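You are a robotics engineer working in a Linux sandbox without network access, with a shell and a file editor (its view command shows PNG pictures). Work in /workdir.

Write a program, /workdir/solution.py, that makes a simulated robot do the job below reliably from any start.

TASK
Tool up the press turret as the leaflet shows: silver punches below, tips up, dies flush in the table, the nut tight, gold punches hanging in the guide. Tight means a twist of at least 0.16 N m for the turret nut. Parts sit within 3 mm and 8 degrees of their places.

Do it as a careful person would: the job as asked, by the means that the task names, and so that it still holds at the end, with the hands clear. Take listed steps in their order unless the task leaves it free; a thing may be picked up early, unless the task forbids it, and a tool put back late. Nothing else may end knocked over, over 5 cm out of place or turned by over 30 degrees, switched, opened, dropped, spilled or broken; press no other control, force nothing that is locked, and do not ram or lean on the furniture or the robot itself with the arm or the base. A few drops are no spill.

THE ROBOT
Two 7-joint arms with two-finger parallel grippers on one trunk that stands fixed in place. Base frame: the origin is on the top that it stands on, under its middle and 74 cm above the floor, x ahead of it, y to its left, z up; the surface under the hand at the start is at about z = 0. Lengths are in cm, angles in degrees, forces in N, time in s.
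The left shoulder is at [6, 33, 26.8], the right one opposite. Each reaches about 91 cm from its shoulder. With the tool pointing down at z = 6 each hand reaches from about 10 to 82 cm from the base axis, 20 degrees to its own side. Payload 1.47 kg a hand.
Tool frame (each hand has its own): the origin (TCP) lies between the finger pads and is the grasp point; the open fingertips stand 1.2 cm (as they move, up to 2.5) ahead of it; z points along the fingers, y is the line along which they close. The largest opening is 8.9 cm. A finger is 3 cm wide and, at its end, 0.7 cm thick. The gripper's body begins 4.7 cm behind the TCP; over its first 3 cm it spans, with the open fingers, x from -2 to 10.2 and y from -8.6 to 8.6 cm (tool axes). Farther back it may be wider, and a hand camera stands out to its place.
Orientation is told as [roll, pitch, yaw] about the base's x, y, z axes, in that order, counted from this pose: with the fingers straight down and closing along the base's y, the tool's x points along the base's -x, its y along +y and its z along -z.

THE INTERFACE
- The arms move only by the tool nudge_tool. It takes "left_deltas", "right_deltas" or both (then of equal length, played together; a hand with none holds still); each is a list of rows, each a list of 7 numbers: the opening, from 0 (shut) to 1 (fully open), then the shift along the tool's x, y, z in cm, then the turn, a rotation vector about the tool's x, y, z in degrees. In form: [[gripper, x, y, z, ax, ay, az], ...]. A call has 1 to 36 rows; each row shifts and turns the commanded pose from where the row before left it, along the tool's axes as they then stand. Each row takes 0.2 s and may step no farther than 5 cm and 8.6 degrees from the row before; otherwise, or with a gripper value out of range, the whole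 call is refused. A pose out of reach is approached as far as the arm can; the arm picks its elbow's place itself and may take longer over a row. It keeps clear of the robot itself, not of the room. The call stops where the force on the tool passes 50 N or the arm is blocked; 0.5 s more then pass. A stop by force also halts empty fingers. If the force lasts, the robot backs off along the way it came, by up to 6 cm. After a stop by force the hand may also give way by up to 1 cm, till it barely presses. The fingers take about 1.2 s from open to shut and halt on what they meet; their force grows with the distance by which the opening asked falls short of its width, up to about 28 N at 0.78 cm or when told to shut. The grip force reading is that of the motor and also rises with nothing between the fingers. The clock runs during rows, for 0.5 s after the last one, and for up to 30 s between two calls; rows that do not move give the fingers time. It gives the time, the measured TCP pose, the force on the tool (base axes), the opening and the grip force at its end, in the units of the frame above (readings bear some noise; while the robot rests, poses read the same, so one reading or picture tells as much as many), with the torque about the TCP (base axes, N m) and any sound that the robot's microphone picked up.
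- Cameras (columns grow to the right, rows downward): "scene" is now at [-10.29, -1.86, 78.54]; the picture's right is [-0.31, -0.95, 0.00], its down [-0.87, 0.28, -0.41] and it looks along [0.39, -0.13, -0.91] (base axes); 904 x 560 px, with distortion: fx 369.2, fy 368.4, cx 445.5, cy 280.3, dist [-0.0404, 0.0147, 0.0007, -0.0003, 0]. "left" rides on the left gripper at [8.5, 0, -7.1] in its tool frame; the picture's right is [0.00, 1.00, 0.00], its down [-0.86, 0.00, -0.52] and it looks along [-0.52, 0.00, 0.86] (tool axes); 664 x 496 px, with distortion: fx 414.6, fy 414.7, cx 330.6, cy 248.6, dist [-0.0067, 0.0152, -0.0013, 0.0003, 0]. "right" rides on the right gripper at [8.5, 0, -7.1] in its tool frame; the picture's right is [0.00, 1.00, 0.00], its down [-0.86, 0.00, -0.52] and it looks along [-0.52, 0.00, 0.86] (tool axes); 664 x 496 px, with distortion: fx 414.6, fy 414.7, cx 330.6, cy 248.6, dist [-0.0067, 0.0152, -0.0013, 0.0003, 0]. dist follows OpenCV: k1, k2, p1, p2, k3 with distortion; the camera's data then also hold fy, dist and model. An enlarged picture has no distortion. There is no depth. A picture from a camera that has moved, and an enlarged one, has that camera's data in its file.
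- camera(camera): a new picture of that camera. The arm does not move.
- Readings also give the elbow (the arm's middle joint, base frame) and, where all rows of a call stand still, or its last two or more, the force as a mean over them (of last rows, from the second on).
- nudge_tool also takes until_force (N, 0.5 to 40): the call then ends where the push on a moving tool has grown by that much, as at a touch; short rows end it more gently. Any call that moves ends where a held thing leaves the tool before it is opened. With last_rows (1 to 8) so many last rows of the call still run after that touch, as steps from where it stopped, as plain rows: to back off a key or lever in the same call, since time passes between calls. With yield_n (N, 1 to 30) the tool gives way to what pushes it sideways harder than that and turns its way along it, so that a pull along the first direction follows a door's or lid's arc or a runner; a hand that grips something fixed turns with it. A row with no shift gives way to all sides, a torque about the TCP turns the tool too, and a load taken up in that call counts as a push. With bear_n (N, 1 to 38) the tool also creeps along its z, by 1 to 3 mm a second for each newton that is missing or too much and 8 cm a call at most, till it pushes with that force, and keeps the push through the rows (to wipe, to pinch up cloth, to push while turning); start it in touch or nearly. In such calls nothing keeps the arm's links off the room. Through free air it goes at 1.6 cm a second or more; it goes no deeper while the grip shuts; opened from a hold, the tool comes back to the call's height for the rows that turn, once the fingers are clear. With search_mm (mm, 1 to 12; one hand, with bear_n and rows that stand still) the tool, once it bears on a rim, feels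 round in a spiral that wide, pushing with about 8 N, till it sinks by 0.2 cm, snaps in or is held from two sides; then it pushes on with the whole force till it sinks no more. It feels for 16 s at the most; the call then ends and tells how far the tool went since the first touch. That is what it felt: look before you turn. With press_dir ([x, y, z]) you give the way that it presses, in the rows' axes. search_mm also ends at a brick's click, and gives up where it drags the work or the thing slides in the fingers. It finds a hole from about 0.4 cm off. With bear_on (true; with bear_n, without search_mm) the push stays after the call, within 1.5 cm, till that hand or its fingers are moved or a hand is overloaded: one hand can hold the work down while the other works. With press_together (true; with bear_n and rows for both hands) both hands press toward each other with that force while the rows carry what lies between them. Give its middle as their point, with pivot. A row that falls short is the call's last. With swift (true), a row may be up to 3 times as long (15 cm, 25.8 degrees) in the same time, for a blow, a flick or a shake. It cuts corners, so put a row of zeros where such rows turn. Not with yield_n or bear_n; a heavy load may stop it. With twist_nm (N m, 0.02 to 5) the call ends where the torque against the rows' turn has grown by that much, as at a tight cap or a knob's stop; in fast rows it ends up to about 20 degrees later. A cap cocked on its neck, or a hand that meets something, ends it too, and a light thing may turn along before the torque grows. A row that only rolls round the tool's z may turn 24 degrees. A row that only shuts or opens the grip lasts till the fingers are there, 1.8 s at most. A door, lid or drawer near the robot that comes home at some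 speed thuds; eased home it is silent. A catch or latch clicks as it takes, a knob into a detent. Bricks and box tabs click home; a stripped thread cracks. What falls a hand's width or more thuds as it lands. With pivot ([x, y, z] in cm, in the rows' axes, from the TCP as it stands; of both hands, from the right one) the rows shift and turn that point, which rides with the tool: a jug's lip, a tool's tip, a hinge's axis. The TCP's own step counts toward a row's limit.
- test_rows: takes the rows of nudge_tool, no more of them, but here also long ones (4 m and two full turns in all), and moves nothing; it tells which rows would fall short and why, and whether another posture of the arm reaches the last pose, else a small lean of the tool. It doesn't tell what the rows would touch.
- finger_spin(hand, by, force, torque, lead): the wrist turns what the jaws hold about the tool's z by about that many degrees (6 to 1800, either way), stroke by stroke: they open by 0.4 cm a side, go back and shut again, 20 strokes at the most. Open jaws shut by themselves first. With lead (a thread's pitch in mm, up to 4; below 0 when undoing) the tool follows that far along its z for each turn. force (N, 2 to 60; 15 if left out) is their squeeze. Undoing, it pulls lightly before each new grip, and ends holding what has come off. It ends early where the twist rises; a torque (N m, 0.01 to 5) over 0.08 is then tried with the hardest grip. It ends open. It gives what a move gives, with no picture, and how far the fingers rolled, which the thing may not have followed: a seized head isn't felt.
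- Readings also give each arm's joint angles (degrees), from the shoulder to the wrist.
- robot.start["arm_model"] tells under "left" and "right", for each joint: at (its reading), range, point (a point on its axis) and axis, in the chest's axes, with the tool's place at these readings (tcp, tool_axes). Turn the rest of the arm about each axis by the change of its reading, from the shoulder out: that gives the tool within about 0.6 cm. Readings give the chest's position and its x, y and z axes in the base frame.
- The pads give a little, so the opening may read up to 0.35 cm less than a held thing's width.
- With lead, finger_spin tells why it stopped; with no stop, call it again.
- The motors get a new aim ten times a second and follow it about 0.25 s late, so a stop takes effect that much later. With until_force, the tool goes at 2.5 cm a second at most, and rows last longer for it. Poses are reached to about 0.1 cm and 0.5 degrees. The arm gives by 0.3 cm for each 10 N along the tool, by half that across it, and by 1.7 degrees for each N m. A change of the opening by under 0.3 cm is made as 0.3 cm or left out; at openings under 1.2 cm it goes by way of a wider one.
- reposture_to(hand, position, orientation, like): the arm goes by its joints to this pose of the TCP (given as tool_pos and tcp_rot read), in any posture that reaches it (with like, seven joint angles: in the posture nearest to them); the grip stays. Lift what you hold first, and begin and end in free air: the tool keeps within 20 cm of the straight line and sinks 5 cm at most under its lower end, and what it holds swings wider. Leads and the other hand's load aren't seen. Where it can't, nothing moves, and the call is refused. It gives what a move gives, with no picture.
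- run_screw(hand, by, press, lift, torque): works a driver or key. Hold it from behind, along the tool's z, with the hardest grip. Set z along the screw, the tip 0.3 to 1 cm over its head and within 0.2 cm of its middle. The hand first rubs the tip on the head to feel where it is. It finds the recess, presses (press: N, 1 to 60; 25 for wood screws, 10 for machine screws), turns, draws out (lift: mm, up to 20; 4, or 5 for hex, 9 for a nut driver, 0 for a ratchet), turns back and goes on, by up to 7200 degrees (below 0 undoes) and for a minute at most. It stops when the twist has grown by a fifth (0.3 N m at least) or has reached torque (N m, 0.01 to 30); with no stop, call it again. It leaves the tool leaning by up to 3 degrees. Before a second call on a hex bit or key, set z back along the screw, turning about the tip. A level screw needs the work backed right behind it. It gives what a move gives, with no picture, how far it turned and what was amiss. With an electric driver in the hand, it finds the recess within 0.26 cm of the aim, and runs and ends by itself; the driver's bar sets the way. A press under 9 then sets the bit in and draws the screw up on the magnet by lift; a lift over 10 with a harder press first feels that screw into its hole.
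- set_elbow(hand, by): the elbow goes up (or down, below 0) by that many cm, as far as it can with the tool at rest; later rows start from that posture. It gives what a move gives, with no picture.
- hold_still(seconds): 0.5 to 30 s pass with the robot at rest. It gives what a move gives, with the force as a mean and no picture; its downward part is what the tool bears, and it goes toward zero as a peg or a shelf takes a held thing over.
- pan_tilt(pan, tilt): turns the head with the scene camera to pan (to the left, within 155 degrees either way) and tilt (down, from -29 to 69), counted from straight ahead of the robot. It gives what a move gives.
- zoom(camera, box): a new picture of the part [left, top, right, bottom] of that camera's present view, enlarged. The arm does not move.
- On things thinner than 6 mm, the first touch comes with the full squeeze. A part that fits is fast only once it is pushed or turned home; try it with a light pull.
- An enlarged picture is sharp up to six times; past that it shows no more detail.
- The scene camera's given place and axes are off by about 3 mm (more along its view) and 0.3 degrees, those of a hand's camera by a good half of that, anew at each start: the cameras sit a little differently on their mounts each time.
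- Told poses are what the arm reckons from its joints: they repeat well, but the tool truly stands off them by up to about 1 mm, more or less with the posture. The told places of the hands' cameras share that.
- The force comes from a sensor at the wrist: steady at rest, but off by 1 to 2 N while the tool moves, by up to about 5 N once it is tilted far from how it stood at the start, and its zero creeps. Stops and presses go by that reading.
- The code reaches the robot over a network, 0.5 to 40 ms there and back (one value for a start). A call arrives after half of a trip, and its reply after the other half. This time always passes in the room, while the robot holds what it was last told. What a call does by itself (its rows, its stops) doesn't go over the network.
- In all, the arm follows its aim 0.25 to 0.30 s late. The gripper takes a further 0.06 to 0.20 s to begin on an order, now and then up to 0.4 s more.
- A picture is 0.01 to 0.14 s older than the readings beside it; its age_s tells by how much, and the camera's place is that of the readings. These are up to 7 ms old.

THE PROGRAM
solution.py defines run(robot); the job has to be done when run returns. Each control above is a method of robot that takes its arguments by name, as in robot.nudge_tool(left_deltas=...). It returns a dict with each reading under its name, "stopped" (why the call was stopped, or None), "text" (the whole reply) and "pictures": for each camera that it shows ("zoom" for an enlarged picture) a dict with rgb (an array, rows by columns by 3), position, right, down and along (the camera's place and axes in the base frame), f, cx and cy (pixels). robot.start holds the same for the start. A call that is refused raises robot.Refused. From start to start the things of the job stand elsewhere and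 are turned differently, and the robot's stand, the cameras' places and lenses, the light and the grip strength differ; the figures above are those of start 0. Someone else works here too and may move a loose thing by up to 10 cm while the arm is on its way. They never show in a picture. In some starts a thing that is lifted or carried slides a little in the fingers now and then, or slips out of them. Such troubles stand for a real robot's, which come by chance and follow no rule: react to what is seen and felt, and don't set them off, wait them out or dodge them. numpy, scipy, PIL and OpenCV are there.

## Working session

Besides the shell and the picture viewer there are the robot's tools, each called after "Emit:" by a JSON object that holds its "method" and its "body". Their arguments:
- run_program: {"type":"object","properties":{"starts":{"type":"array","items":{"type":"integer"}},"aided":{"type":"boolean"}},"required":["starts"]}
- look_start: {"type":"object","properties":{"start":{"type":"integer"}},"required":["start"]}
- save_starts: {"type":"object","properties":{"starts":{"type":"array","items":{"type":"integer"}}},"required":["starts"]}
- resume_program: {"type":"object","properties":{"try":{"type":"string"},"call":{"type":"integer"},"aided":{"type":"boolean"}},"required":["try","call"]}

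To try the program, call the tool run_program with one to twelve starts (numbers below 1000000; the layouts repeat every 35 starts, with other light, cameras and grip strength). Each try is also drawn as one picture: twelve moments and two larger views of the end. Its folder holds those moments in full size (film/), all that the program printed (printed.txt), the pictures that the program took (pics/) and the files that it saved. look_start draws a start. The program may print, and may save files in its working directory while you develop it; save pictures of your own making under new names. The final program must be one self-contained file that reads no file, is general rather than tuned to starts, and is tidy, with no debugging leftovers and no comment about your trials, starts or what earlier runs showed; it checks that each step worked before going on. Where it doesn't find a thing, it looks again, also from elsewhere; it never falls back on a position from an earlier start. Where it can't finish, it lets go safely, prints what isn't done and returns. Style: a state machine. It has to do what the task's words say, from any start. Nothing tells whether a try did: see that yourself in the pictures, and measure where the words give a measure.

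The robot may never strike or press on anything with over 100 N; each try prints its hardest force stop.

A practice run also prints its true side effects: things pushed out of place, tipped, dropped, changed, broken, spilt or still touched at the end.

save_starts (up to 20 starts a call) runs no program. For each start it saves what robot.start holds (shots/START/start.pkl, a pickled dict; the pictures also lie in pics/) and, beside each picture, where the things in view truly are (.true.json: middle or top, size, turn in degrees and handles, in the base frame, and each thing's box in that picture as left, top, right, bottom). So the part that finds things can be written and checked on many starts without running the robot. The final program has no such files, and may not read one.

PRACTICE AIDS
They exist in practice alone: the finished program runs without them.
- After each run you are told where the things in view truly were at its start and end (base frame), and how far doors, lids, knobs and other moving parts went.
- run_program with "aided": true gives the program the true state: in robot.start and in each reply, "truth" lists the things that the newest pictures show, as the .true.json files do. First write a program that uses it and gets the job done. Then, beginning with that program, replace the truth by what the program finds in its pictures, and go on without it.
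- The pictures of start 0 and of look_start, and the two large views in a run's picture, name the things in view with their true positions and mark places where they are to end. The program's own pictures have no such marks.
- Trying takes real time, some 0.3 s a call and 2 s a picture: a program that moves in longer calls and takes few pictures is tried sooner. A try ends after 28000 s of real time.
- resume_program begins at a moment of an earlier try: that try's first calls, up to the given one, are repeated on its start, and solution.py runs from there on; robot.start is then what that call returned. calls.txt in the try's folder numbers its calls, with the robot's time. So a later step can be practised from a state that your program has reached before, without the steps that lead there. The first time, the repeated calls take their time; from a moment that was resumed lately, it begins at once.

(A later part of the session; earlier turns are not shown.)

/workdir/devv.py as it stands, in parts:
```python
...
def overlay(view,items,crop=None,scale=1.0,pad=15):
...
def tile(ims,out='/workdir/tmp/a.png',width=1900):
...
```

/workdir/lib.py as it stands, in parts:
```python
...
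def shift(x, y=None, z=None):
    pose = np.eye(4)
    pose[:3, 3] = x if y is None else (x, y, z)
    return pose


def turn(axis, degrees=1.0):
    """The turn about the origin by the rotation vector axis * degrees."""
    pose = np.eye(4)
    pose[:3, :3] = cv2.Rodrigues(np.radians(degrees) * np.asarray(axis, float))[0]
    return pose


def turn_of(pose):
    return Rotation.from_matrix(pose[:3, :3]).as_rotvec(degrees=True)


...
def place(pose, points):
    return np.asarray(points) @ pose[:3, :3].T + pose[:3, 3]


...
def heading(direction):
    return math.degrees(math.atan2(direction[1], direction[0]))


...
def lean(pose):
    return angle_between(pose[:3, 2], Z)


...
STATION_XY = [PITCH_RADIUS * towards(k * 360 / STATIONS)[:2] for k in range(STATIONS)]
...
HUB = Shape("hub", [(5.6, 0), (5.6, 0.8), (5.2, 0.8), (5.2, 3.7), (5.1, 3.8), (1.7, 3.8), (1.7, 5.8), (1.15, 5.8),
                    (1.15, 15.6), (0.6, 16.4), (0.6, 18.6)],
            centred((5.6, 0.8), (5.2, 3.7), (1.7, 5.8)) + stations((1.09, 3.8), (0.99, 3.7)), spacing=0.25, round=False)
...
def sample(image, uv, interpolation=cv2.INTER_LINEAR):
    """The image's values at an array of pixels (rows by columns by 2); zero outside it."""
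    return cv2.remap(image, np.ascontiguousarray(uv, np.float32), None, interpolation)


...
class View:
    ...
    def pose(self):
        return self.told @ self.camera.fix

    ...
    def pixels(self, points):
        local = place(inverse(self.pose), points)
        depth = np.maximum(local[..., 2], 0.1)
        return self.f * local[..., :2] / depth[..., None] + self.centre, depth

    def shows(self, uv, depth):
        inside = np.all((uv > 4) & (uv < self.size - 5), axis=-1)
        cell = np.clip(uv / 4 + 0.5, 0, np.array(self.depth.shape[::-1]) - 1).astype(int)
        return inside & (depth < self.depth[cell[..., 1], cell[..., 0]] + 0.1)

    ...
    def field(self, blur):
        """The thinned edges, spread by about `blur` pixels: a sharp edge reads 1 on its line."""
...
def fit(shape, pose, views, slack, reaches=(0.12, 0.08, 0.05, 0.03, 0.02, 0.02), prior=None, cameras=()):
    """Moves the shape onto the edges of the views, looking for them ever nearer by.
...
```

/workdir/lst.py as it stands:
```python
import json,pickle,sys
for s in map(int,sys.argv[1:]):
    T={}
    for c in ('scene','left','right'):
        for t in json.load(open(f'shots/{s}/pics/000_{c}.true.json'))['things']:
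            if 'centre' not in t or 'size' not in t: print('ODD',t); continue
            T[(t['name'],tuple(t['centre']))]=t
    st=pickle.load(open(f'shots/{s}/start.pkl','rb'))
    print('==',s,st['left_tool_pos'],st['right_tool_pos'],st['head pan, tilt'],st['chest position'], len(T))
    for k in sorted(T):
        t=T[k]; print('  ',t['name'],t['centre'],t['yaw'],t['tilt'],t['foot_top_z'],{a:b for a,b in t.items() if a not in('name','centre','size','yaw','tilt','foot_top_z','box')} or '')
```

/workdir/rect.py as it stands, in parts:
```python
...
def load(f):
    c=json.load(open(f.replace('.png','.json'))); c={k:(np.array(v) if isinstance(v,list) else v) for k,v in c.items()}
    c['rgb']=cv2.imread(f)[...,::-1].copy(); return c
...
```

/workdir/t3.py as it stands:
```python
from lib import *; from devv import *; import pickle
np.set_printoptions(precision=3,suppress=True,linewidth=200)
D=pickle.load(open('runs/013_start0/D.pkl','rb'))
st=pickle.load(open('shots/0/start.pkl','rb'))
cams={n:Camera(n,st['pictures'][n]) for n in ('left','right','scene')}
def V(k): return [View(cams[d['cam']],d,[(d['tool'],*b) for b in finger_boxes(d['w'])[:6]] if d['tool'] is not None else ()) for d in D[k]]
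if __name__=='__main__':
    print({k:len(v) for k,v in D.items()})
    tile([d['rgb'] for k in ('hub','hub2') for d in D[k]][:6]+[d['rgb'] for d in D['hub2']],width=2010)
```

View /workdir/tmp/a.png

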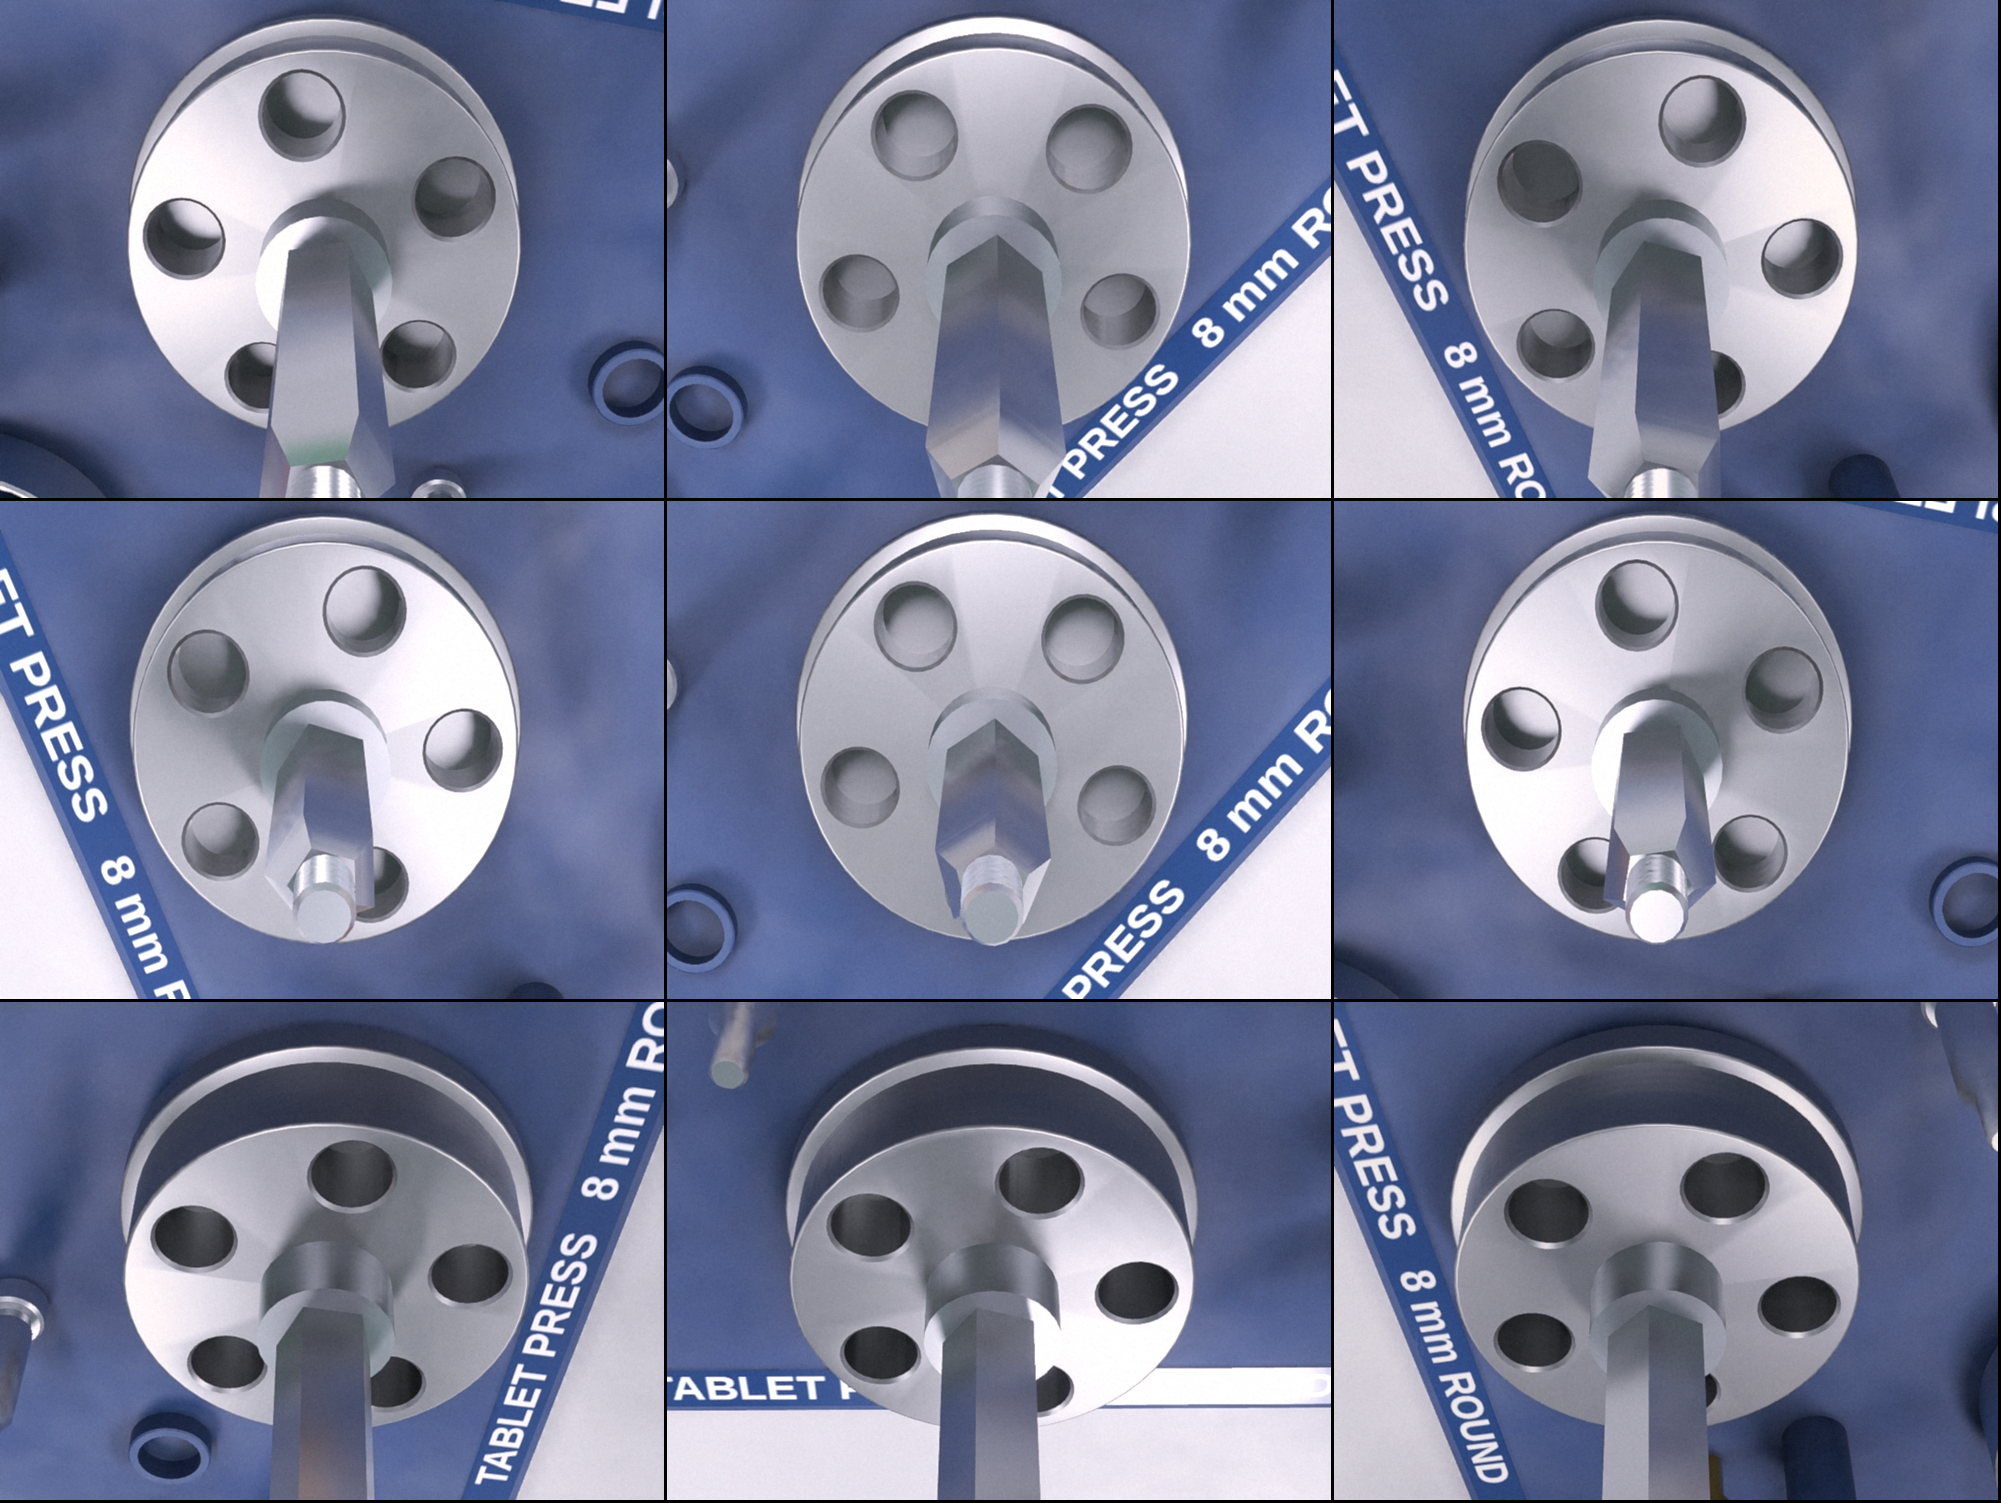

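```bash
cd /workdir; cat > t4.py <<'E'
from t3 import *
import time
hub=V('hub'); hub2=V('hub2')
P=shift(25.5,-13,.8)@turn(Z,-90)
L,R=cams['left'],cams['right']
def calib():
    p=P
    f=fit(HUB,p,hub+hub2,(.3,.3,.3,.3,.3,3),reaches=(.2,.15,.1,.07,.05,.03,.02,.02,.02),cameras=[L,R])
    return f
def heat(views,pose,centres,rs,zs,occl=None):
    a=np.linspace(0,2*np.pi,72,endpoint=False)
    H=np.zeros((len(zs),len(rs)))
    for v in views:
        F=v.direction*(v.steepness/(v.steepness+6))[...,None]
        for c in centres:
            Rg,Zg=np.meshgrid(rs,zs)
            pts=np.stack([c[0]+Rg[...,None]*np.cos(a),c[1]+Rg[...,None]*np.sin(a),Zg[...,None]+0*a],-1).reshape(-1,72,3)
            tan=np.c_[-np.sin(a),np.cos(a),0*a]
            uv,d=v.pixels(place(pose,pts)); al=v.pixels(place(pose,pts+.01*tan))[0]-uv
            n=al[...,::-1]*(1,-1); n/=np.linalg.norm(n,axis=-1,keepdims=True)+1e-9
            dn=np.stack([n[...,0]**2-n[...,1]**2,2*n[...,0]*n[...,1]],-1)
            fl=v.field(1.0); s=np.concatenate([sample(fl,uv[i:i+30000]) for i in range(0,len(uv),30000)])
            H+=((s*dn).sum(-1)*v.shows(uv,d)).mean(-1).reshape(H.shape)
    return H/len(views)/len(centres)
def peaks(H,rs,zs,n=8):
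    from scipy.ndimage import maximum_filter,gaussian_filter
    G=gaussian_filter(H,.7); m=(G==maximum_filter(G,(9,5))); idx=np.argwhere(m); idx=idx[np.argsort(-G[m])][:n]
    return [(round(float(rs[j]),3),round(float(zs[i]),3),round(float(G[i,j]),2)) for i,j in idx]
if __name__=='__main__':
    t=time.time(); f=calib(); print(f.pose,f.score,f.doubt,time.time()-t,heading(f.pose[:3,0]))
    for c in (L,R): print(c.fix[:3,3],turn_of(c.fix))
    for nm,vs in (('L',hub[:6]+hub2),('R',hub[6:])):
        g=fit(HUB,f.pose,vs,(.3,.3,.3,.3,.3,3)); print(nm,g.pose[:3,3],g.score,heading(g.pose[:3,0]),lean(g.pose))
    for v in hub+hub2:
        g=fit(HUB,f.pose,[v],(.3,.3,.01,.01,.01,3)); print(g.pose[:3,3],round(g.score,2),round(heading(g.pose[:3,0]),2))
    vs=hub[:6]+hub2
    rs=np.arange(4.9,5.8,.01); zs=np.arange(-.3,4.2,.02); print(peaks(heat(vs,f.pose,[(0,0)],rs,zs),rs,zs))
    rs=np.arange(1.4,2,.01); zs=np.arange(3.5,6.2,.02); print(peaks(heat(vs,f.pose,[(0,0)],rs,zs),rs,zs))
    for pr in (3.7,3.73,3.75,3.77,3.8):
        rs=np.arange(.85,1.2,.01); zs=np.arange(3.4,4.1,.02); print(pr,peaks(heat(vs,f.pose,np.array(STATION_XY)*pr/3.75,rs,zs),rs,zs,3))
    rs=np.arange(.85,1.2,.01); zs=np.arange(0,3.4,.02); print(peaks(heat(vs,f.pose,STATION_XY,rs,zs),rs,zs,3))
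    rs=np.arange(.3,.8,.01); zs=np.arange(17,19.5,.02); print(peaks(heat(hub[3:6],f.pose,[(0,0)],rs,zs),rs,zs,3))
E
python3 t4.py
```

```text
[[  0.001   1.      0.001  25.431]
 [ -1.      0.001   0.004 -13.03 ]
 [  0.004  -0.001   1.      1.515]
 [  0.      0.      0.      1.   ]] 0.4404258003185042 [0.002 0.002 0.025 0.029 0.027 0.036] 0.2794837951660156 -89.96495429625327
[ 0.062  0.373 -0.5  ] [-0.122  0.175 -0.032]
[-0.031  0.272 -0.599] [0.118 0.03  0.019]
L [ 25.431 -13.032   1.517] 0.5623733237078228 -89.96811971007823 0.2685109552936591
R [ 25.379 -13.023   1.543] 0.26634589346548543 -90.07355706722517 0.12705662652664543
[ 25.446 -13.026   1.514] 0.62 -89.91
[ 25.442 -13.037   1.517] 0.52 -89.93
[ 25.443 -13.031   1.518] 0.58 -90.09
[ 25.433 -13.031   1.507] 0.67 -90.01
[ 25.421 -13.025   1.511] 0.62 -89.95
[ 25.417 -13.047   1.503] 0.65 -89.93
[ 25.381 -13.003   1.509] 0.3 -89.99
[ 25.33  -13.039   1.516] 0.26 -89.6
[ 25.436 -13.032   1.511] 0.23 -90.02
[ 25.436 -13.076   1.512] 0.3 -90.13
[ 25.303 -13.046   1.515] 0.26 -90.24
[ 25.372 -12.993   1.513] 0.35 -89.99
[ 25.432 -13.043   1.512] 0.53 -89.99
[ 25.419 -13.013   1.516] 0.55 -89.92
[ 25.436 -13.038   1.516] 0.58 -89.99
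[(5.2, 3.72, 0.7), (5.6, 0.9, 0.43), (5.24, 1.08, 0.31), (5.27, 1.68, 0.23), (5.63, 1.72, 0.22), (5.18, 0.16, 0.2), (5.28, 2.4, 0.19), (5.56, -0.3, 0.19)]
[(1.72, 5.6, 0.4), (1.71, 3.78, 0.31), (1.49, 3.5, 0.07), (1.4, 5.22, 0.06), (2.0, 4.18, 0.06), (2.0, 5.96, 0.06), (1.51, 4.16, 0.05), (1.45, 3.82, 0.05)]
3.7 [(1.08, 3.78, 0.53), (1.01, 3.64, 0.42)]
3.73 [(1.08, 3.78, 0.61), (0.99, 3.66, 0.45), (0.85, 3.44, 0.08)]
3.75 [(1.08, 3.78, 0.57), (1.06, 3.58, 0.44), (1.0, 3.66, 0.43)]
3.77 [(1.07, 3.78, 0.48), (1.05, 3.6, 0.44)]
3.8 [(1.04, 3.7, 0.43)]
[(1.05, 3.38, 0.32), (0.99, 1.36, 0.16), (0.87, 2.5, 0.11)]
[(0.53, 18.44, 0.43), (0.74, 17.68, 0.17), (0.45, 17.62, 0.17)]
```

```bash
cd /workdir; grep -A12 '"turret hub"' shots/0/pics/*scene.true.json | head -40; python3 - <<'E'
import json,glob
for f in sorted(glob.glob('/workdir/shots/0/pics/*.true.json')):
    d=json.load(open(f)); 
    print(f)
    for t in (d if isinstance(d,list) else d.get('things',d)): print(t)
    break
E
```

```text
/workdir/shots/0/pics/000_left.true.json
{'name': 'die table', 'centre': [39.3, -22.8, 4.4], 'size': [10.4, 10.4, 7.2], 'yaw': 17.0, 'tilt': 0, 'foot_top_z': [0.8, 8.0], 'box': [88, 116, 197, 217]}
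{'name': 'punch guide', 'centre': [37.1, -38.9, 2.6], 'size': [10.4, 10.4, 3.6], 'yaw': 101.0, 'tilt': 0, 'foot_top_z': [0.8, 4.4], 'box': [-7, 97, 46, 196]}
{'name': 'lower punch', 'centre': [33.9, -7.7, 4.2], 'size': [1.9, 1.9, 6.8], 'yaw': -122.0, 'tilt': 0, 'foot_top_z': [0.8, 7.6], 'box': [271, 104, 292, 135]}
{'name': 'turret die', 'centre': [22.1, 7.2, 1.7], 'size': [2.4, 2.4, 1.8], 'yaw': -91.0, 'tilt': 0, 'foot_top_z': [0.8, 2.6]}
{'name': 'lower punch', 'centre': [25.8, 2.7, 4.2], 'size': [1.9, 1.9, 6.8], 'yaw': 146.0, 'tilt': 0, 'foot_top_z': [0.8, 7.6], 'box': [378, 13, 403, 38]}
{'name': 'turret die', 'centre': [41.7, -4.9, 1.7], 'size': [2.4, 2.4, 1.8], 'yaw': -114.0, 'tilt': 0, 'foot_top_z': [0.8, 2.6], 'box': [300, 173, 322, 199]}
{'name': 'upper punch', 'centre': [27.3, -30.2, 4.2], 'size': [1.9, 1.9, 6.8], 'yaw': -99.0, 'tilt': 0, 'foot_top_z': [0.8, 7.6], 'box': [-8, 35, 46, 63]}
{'name': 'lower punch', 'centre': [41.0, 1.1, 4.2], 'size': [1.9, 1.9, 6.8], 'yaw': 87.0, 'tilt': 0, 'foot_top_z': [0.8, 7.6], 'box': [356, 170, 374, 207]}
{'name': 'turret die', 'centre': [38.3, 5.6, 1.7], 'size': [2.4, 2.4, 1.8], 'yaw': -100.0, 'tilt': 0, 'foot_top_z': [0.8, 2.6], 'box': [395, 144, 420, 170]}
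{'name': 'upper punch', 'centre': [25.3, -24.0, 4.2], 'size': [1.9, 1.9, 6.8], 'yaw': 151.0, 'tilt': 0, 'foot_top_z': [0.8, 7.6], 'box': [49, 8, 106, 36]}
{'name': 'lower punch', 'centre': [24.8, 13.5, 4.2], 'size': [1.9, 1.9, 6.8], 'yaw': 149.0, 'tilt': 0, 'foot_top_z': [0.8, 7.6], 'box': [496, 0, 542, 24]}
{'name': 'turret die', 'centre': [35.0, 9.9, 1.7], 'size': [2.4, 2.4, 1.8], 'yaw': 101.0, 'tilt': 0, 'foot_top_z': [0.8, 2.6], 'box': [439, 112, 466, 140]}
{'name': 'upper punch', 'centre': [28.9, -25.4, 4.2], 'size': [1.9, 1.9, 6.8], 'yaw': 79.0, 'tilt': 0, 'foot_top_z': [0.8, 7.6], 'box': [48, 55, 92, 83]}
{'name': 'lower punch', 'centre': [8.3, 21.3, 3.4], 'size': [1.9, 1.9, 6.8], 'yaw': -80.0, 'tilt': 0, 'foot_top_z': [0.0, 6.8]}
{'name': 'turret die', 'centre': [44.0, 14.7, 1.3], 'size': [2.4, 2.4, 1.8], 'yaw': -81.0, 'tilt': 25, 'foot_top_z': [-0.1, 2.7], 'box': [469, 191, 494, 216]}
{'name': 'turret nut', 'centre': [45.1, -12.8, 1.5], 'size': [3.2, 3.2, 1.8], 'yaw': -98.0, 'tilt': 90, 'foot_top_z': [-0.6, 3.6], 'box': [231, 202, 259, 226]}
```

```bash
cd /workdir; cat > t5.py <<'E'
from t4 import *
def cal(cam,vs,z=.8):
    cam.fix=np.eye(4)
    p=shift(25.5,-13,z)@turn(Z,-90)
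    f=fit(HUB,p,vs,(.3,.3,.001,.3,.3,3),reaches=(.3,.3,.2,.2,.15,.1,.07,.05,.03,.02,.02,.02),cameras=[cam])
    return f
fl=cal(L,hub[:6]); fr=cal(R,hub[6:])
if __name__=='__main__':
  for c,f,vs in ((L,fl,hub[:6]+hub2),(R,fr,hub[6:])):
    print(c.name,f.pose[:3,3],f.score,heading(f.pose[:3,0]),lean(f.pose),c.fix[:3,3],turn_of(c.fix))
    for v in vs:
        g=fit(HUB,f.pose,[v],(.3,.3,.01,.01,.01,3)); print(g.pose[:3,3],round(g.score,2),round(heading(g.pose[:3,0]),2))
    vs=vs[:6]
    rs=np.arange(4.9,5.8,.01); zs=np.arange(-.3,4.2,.02); print(peaks(heat(vs,f.pose,[(0,0)],rs,zs),rs,zs,4))
    rs=np.arange(1.4,2,.01); zs=np.arange(3.5,6.2,.02); print(peaks(heat(vs,f.pose,[(0,0)],rs,zs),rs,zs,2))
    for pr in (3.7,3.72,3.73,3.74,3.75,3.77):
        rs=np.arange(.85,1.2,.01); zs=np.arange(3.4,4.1,.02); print(pr,peaks(heat(vs,f.pose,np.array(STATION_XY)*pr/3.75,rs,zs),rs,zs,3))
    rs=np.arange(.85,1.2,.01); zs=np.arange(0,3.2,.02); print(peaks(heat(vs,f.pose,np.array(STATION_XY)*3.73/3.75,rs,zs),rs,zs,3))
    rs=np.arange(.3,.8,.01); zs=np.arange(17,19.5,.02); print(peaks(heat([v for v in vs if v.told[2,3]>40],f.pose,[(0,0)],rs,zs),rs,zs,3))
E
python3 t5.py
```

```text
left [ 25.441 -13.03    0.8  ] 0.5941569800937339 -90.11537376495959 0.20618996864233421 [0.072 0.007 0.09 ] [-0.133  0.112  0.108]
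[ 25.452 -13.029   0.803] 0.62 -90.05
[ 25.45  -13.034   0.803] 0.52 -90.1
[ 25.449 -13.029   0.805] 0.62 -90.21
[ 25.438 -13.029   0.794] 0.68 -90.14
[ 25.422 -13.024   0.797] 0.63 -90.1
[ 25.428 -13.041   0.79 ] 0.66 -90.08
[ 25.446 -12.907   0.798] 0.53 -90.22
[ 25.288 -12.988   0.804] 0.55 -90.11
[ 25.4   -13.163   0.801] 0.56 -90.07
[(5.2, 3.74, 0.7), (5.61, 0.88, 0.43), (5.27, 1.64, 0.28), (5.24, 1.14, 0.28)]
[(1.71, 5.56, 0.39), (1.7, 3.7, 0.33)]
3.7 [(1.09, 3.8, 0.56)]
3.72 [(1.09, 3.78, 0.64)]
3.73 [(1.09, 3.76, 0.65)]
3.74 [(1.09, 3.76, 0.63)]
3.75 [(1.08, 3.76, 0.6)]
3.77 [(1.08, 3.72, 0.51), (1.05, 3.54, 0.5)]
[(1.05, 3.18, 0.26), (1.16, 3.18, 0.24), (0.96, 1.52, 0.24)]
[(0.54, 18.4, 0.42), (0.61, 18.12, 0.37), (0.77, 17.08, 0.16)]
right [ 25.307 -13.031   0.8  ] 0.5996675330639074 -90.04111044473719 0.16932473752932822 [ 0.003 -0.15  -0.686] [-0.091  0.015 -0.042]
[ 25.315 -13.033   0.808] 0.62 -90.01
[ 25.314 -13.017   0.806] 0.54 -90.11
[ 25.325 -13.026   0.803] 0.66 -90.03
[ 25.288 -13.046   0.787] 0.67 -90.03
[ 25.298 -13.035   0.795] 0.7 -90.11
[ 25.289 -13.034   0.794] 0.65 -90.0
[(5.2, 3.74, 0.68), (5.61, 1.0, 0.43), (5.38, 3.08, 0.31), (5.24, 1.08, 0.31)]
[(1.71, 5.54, 0.4), (1.73, 3.86, 0.28)]
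3.7 [(1.09, 3.8, 0.58)]
3.72 [(1.09, 3.78, 0.66)]
3.73 [(1.09, 3.78, 0.68)]
3.74 [(1.09, 3.78, 0.67)]
3.75 [(1.09, 3.76, 0.64)]
3.77 [(1.09, 3.76, 0.55)]
[(1.05, 3.18, 0.28), (0.96, 1.52, 0.22), (0.96, 0.0, 0.01)]
[(0.6, 18.06, 0.34), (0.49, 18.44, 0.34), (0.53, 18.34, 0.32)]
```

```bash
cd /workdir; python3 lst.py 0 | grep -i -E "hub|leaf"; cat > t6.py <<'E'
from t5 import *
tile([d['rgb'] for k in ('table','guide','nut') for d in D[k]],width=2010)
tile([d['rgb'] for k in ('lower','lower2','upper','die','die2') for d in D[k]][:9],out='tmp/b.png',width=2010)
E
python3 t6.py
```

```text
(no output)
```

View /workdir/tmp/a.png

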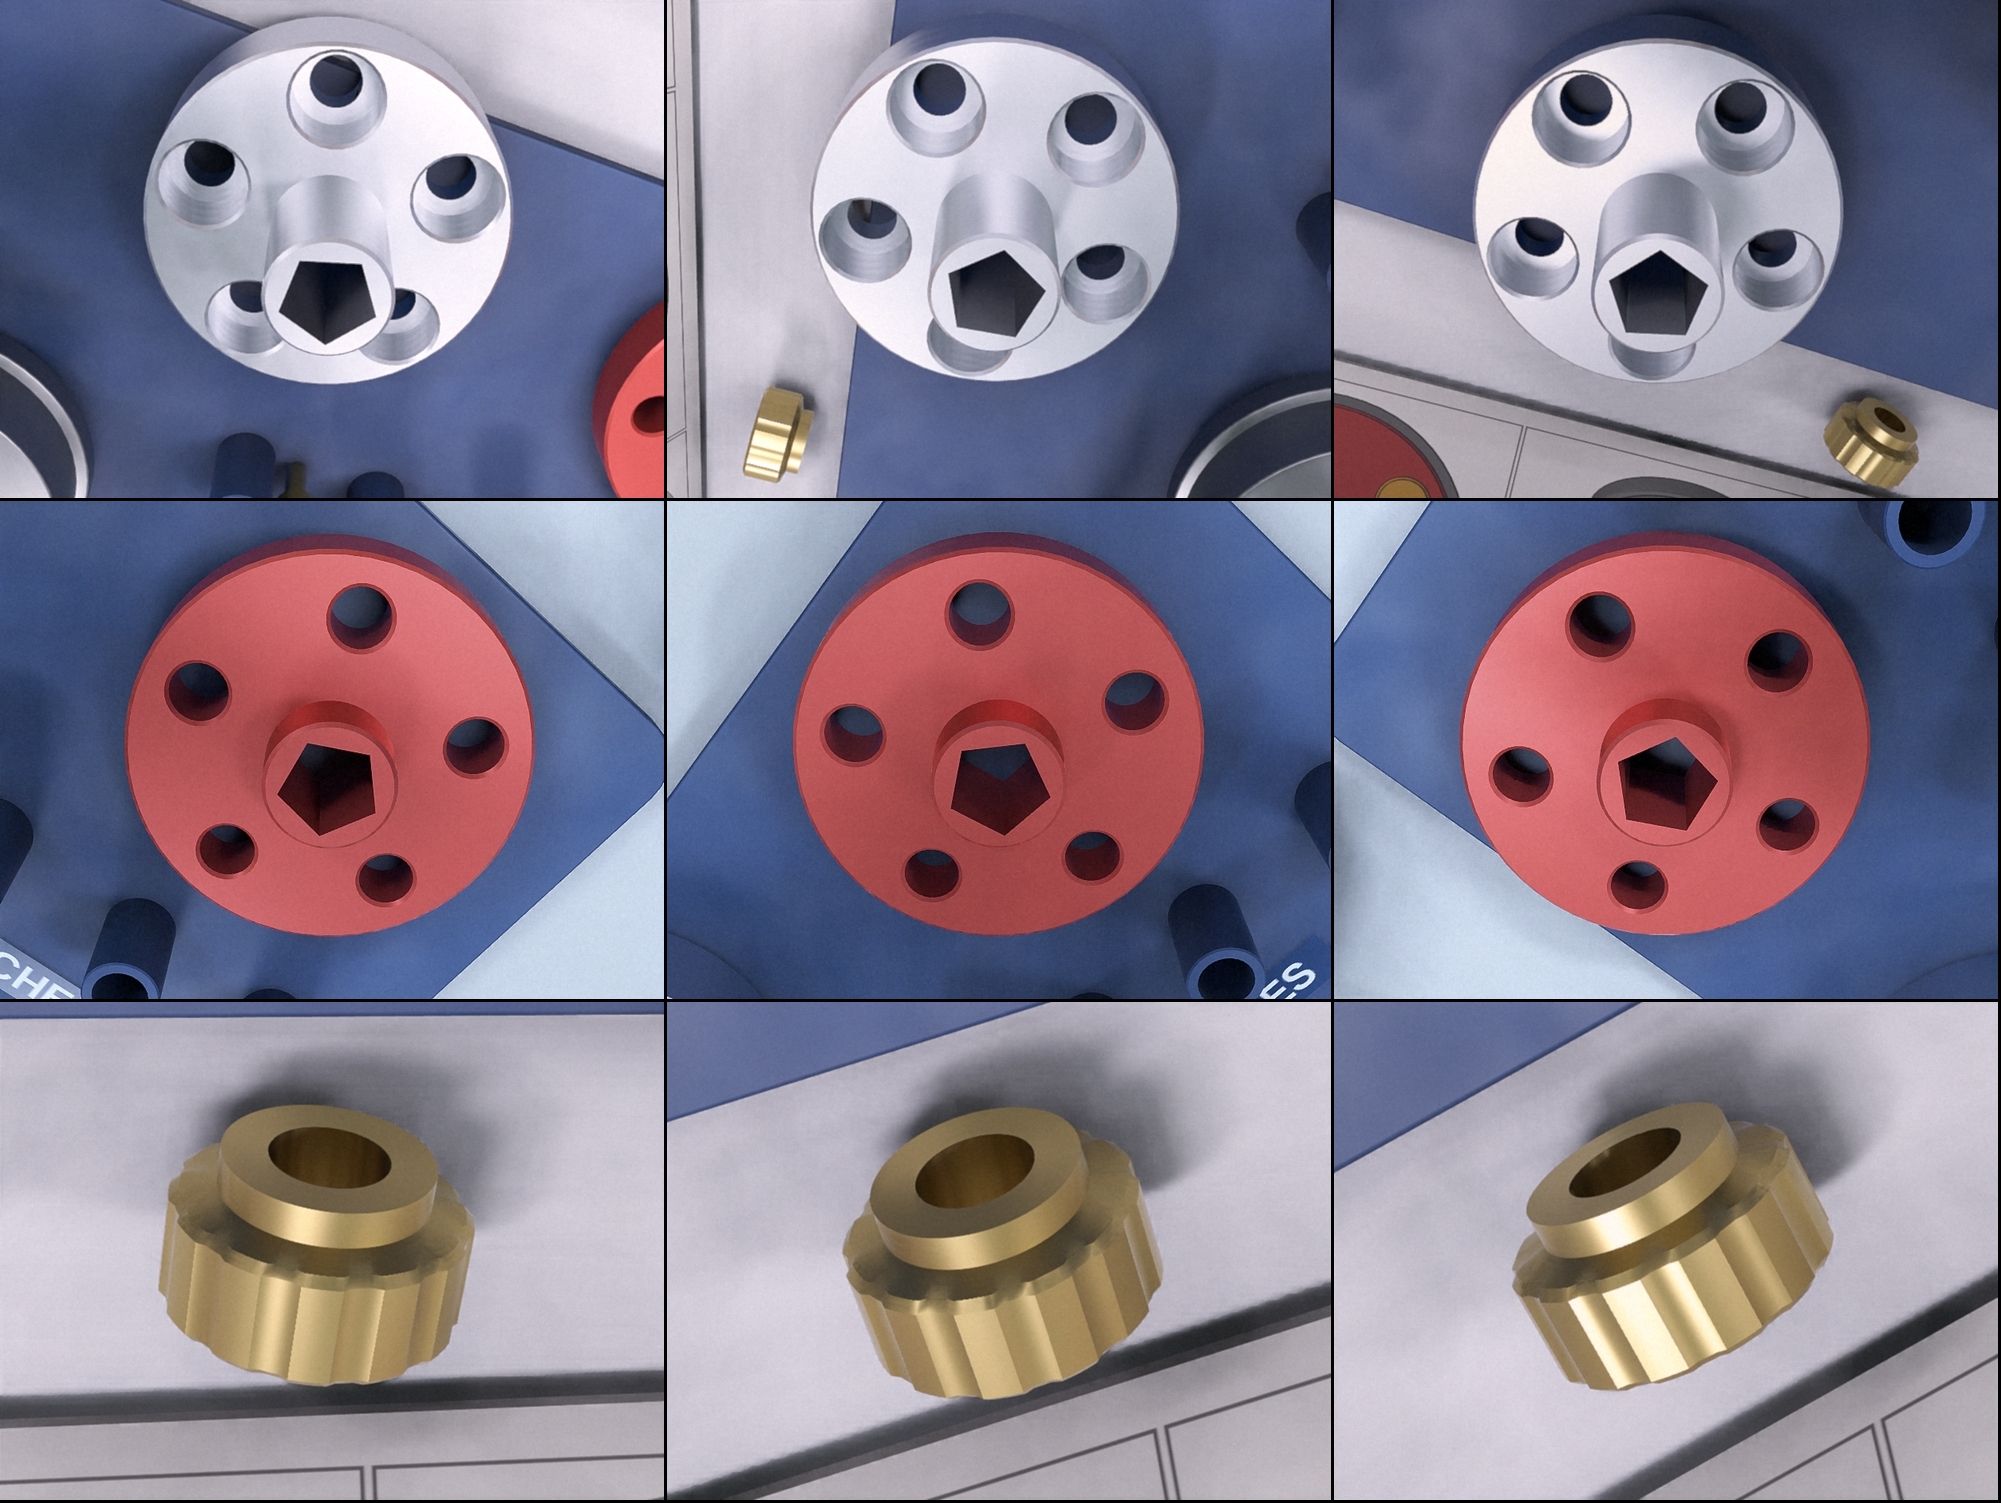

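View /workdir/tmp/b.png

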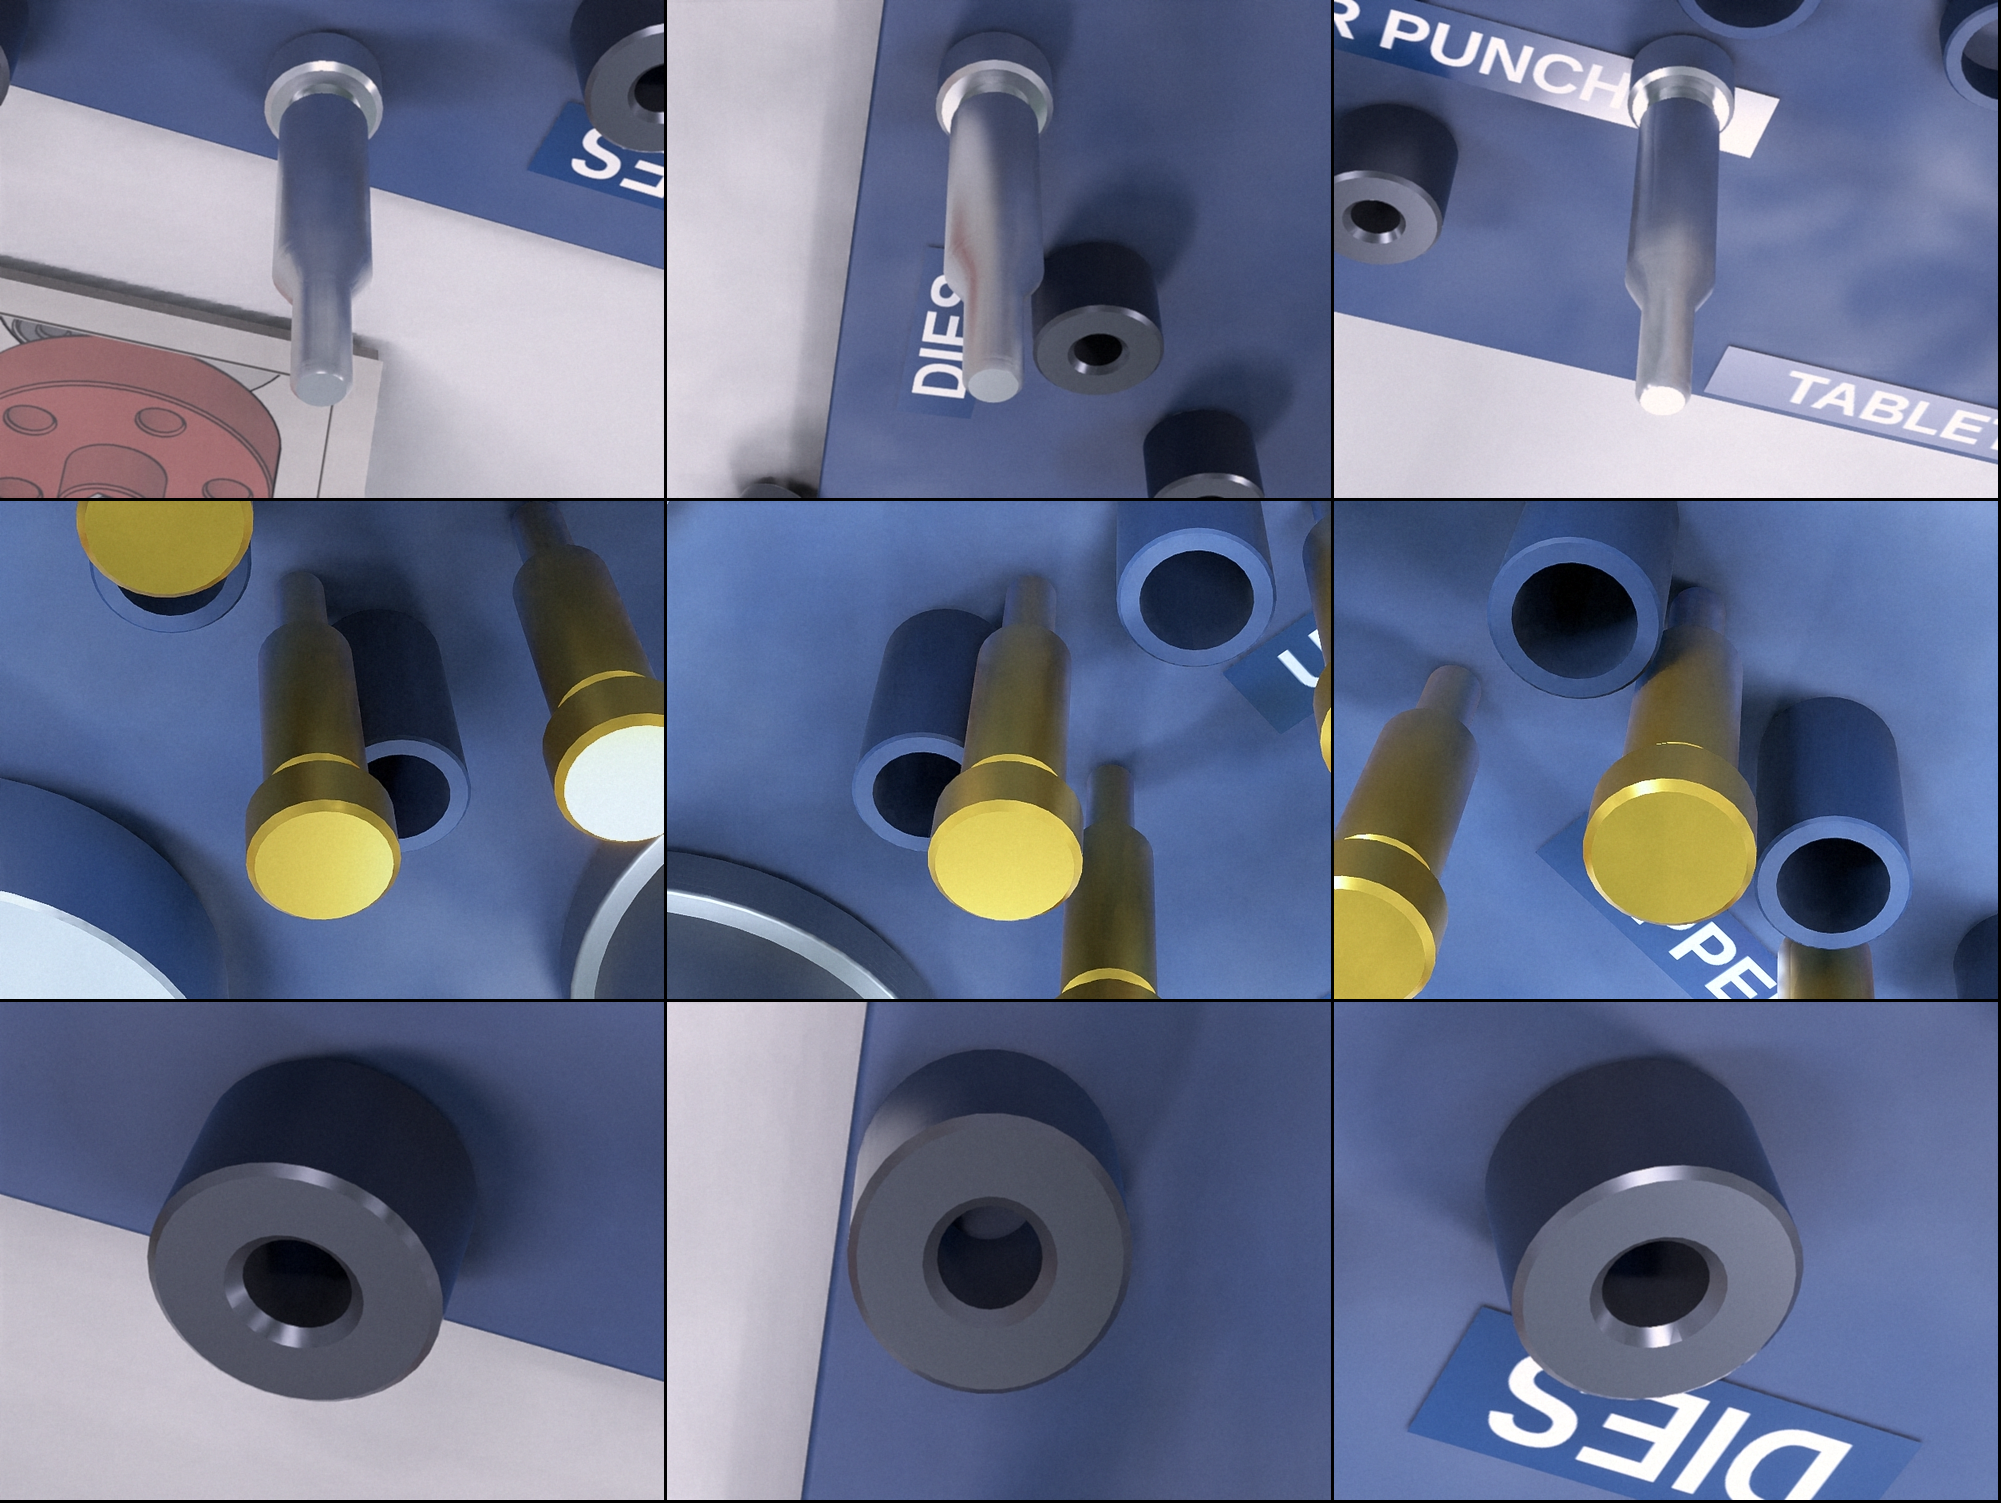

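```bash
cd /workdir; cat > t7.py <<'E'
from t5 import *
ims=[]
def go(k,sh,p,slack=(.3,.3,.3,.5,.5,5),sel=None):
    vs=V(k); vs=vs if sel is None else [vs[i] for i in sel]
    f=fit(sh,p,vs,slack,reaches=(.25,.2,.15,.1,.07,.05,.03,.02,.02))
    print(k,f.pose[:3,3],round(f.score,2),round(heading(f.pose[:3,0]),1),round(lean(f.pose),2),f.doubt)
    ims.append(overlay(vs[0],[(sh,f.pose)],crop=True,scale=1.3))
    return vs,f.pose
def pk(vs,p,r0,r1,z0,z1,n=4,c=[(0,0)]):
    rs=np.arange(r0,r1,.01); zs=np.arange(z0,z1,.02); print('   ',peaks(heat(vs,p,c,rs,zs),rs,zs,n))
S=np.array(STATION_XY)*3.73/3.75
vs,p=go('table',TABLE,shift(39.3,-22.8,.8)@turn(Z,17))
pk(vs,p,4.9,5.4,-.3,3.3); pk(vs,p,1.3,1.9,6.7,7.5);pk(vs,p,1.3,1.9,2.7,3.5,2); pk(vs,p,1.1,1.5,2.6,3.3,3,S); pk(vs,p,.5,1.4,-.3,1.8,5,S)
vs,p=go('guide',GUIDE,shift(37.1,-38.9,.8)@turn(Z,101))
pk(vs,p,4.9,5.4,-.3,2.3); pk(vs,p,1.3,1.9,3,4);pk(vs,p,1.3,1.9,1.7,2.5,2); pk(vs,p,.6,1,1.6,2.3,3,S); pk(vs,p,.5,1.,-.3,1.,3,S)
vs,p=go('lower',LOWER,shift(41,1.1,.8))
pk(vs,p,.5,1.1,-.2,1.8,8); pk(vs,p,.2,.5,6.4,7,3)
vs,p=go('upper',UPPER,shift(28.9,-25.4,.8))
pk(vs,p,.5,1.1,5,7.1,8); pk(vs,p,.2,.8,-.3,2.5,5)
vs,p=go('die2',DIE,shift(38.3,5.6,.8))
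pk(vs,p,1,1.4,-.3,2.1,5); pk(vs,p,.3,.7,1.4,2,3)
vs,p=go('nut',NUT,shift(45.1,-12.8,1.6)@turn(Z,-8)@turn(Y,90)@shift(0,0,-.9),slack=(.3,.3,.3,10,10,1))
print(p)
pk(vs,p,1.3,1.8,.2,2.1,5); pk(vs,p,.4,1.3,-.3,.8,4)
tile(ims)
E
python3 t7.py
```

```text
table [ 39.218 -22.83    0.7  ] 0.48 16.8 0.36 [0.004 0.004 0.005 0.062 0.062 0.052]
    [(5.13, 3.02, 0.73), (5.21, 2.84, 0.65), (5.24, 0.14, 0.31), (5.2, -0.12, 0.29)]
    [(1.56, 7.22, 0.72), (1.65, 7.06, 0.66), (1.34, 6.7, 0.26), (1.5, 6.7, 0.25)]
    [(1.66, 3.0, 0.34), (1.82, 3.08, 0.05)]
    [(1.33, 3.02, 0.61), (1.27, 2.8, 0.47)]
    [(0.73, 1.2, 0.53), (1.21, 1.26, 0.26), (1.03, 1.78, 0.22), (0.85, 1.78, 0.2), (0.64, 0.4, 0.18)]
guide [ 36.924 -38.923   0.717] 0.44 100.6 0.37 [0.004 0.004 0.006 0.094 0.098 0.059]
    [(5.25, 1.82, 0.75), (5.15, 2.0, 0.63), (5.27, 0.18, 0.33), (5.07, 0.8, 0.22)]
    [(1.56, 3.54, 0.72), (1.64, 3.36, 0.71), (1.38, 3.0, 0.21), (1.87, 3.52, 0.03)]
    [(1.65, 1.88, 0.42), (1.35, 2.48, 0.23)]
    [(0.74, 1.82, 0.75), (0.82, 2.0, 0.6)]
    [(0.71, 0.0, 0.2), (0.63, 0.98, 0.17), (0.5, 0.98, 0.14)]
lower [40.983  1.069  0.751] 0.62 -0.0 0.28 [0.005 0.005 0.009 0.079 0.077 0.01 ]
    [(0.96, 0.84, 0.5), (0.85, 0.94, 0.43), (0.7, 1.32, 0.39), (0.95, 0.02, 0.37), (1.04, 0.04, 0.24), (1.04, 0.18, 0.24), (0.59, 0.92, 0.2), (0.5, 0.42, 0.2)]
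    [(0.32, 6.76, 0.41), (0.4, 6.4, 0.01), (0.23, 6.4, -0.02)]
upper [ 28.719 -25.401   0.716] 0.58 0.0 0.27 [0.005 0.006 0.005 0.062 0.057 0.01 ]
    [(0.96, 6.7, 0.61), (0.86, 6.82, 0.52), (0.97, 5.9, 0.29), (0.7, 5.38, 0.2), (0.79, 5.52, 0.19), (0.86, 5.64, 0.18), (0.52, 5.1, 0.16), (0.73, 6.38, 0.11)]
    [(0.71, 2.06, 0.23), (0.3, -0.24, 0.22), (0.41, 0.0, 0.22), (0.63, 1.9, 0.15), (0.58, 1.8, 0.15)]
die2 [38.284  5.618  0.694] 0.54 -0.0 0.52 [0.005 0.005 0.005 0.198 0.196 0.01 ]
    [(1.13, 1.8, 0.41), (1.21, 1.72, 0.39), (1.2, 0.0, 0.2), (1.07, -0.26, 0.11), (1.37, 0.28, 0.1)]
    [(0.44, 1.68, 0.39), (0.57, 1.8, 0.34), (0.39, 1.74, 0.17)]
nut [ 44.117 -12.645   1.52 ] 0.37 171.9 91.34 [0.011 0.004 0.006 0.216 0.24  0.01 ]
[[ -0.023   0.144   0.989  44.117]
 [  0.003   0.99   -0.144 -12.645]
 [ -1.     -0.     -0.023   1.52 ]
 [  0.      0.      0.      1.   ]]
    [(1.57, 0.58, 0.22), (1.52, 1.76, 0.19), (1.6, 1.68, 0.18), (1.47, 0.48, 0.18), (1.41, 1.86, 0.16)]
    [(0.61, 0.0, 0.39), (1.09, 0.0, 0.35), (1.11, 0.38, 0.22), (0.49, 0.06, 0.2)]
```

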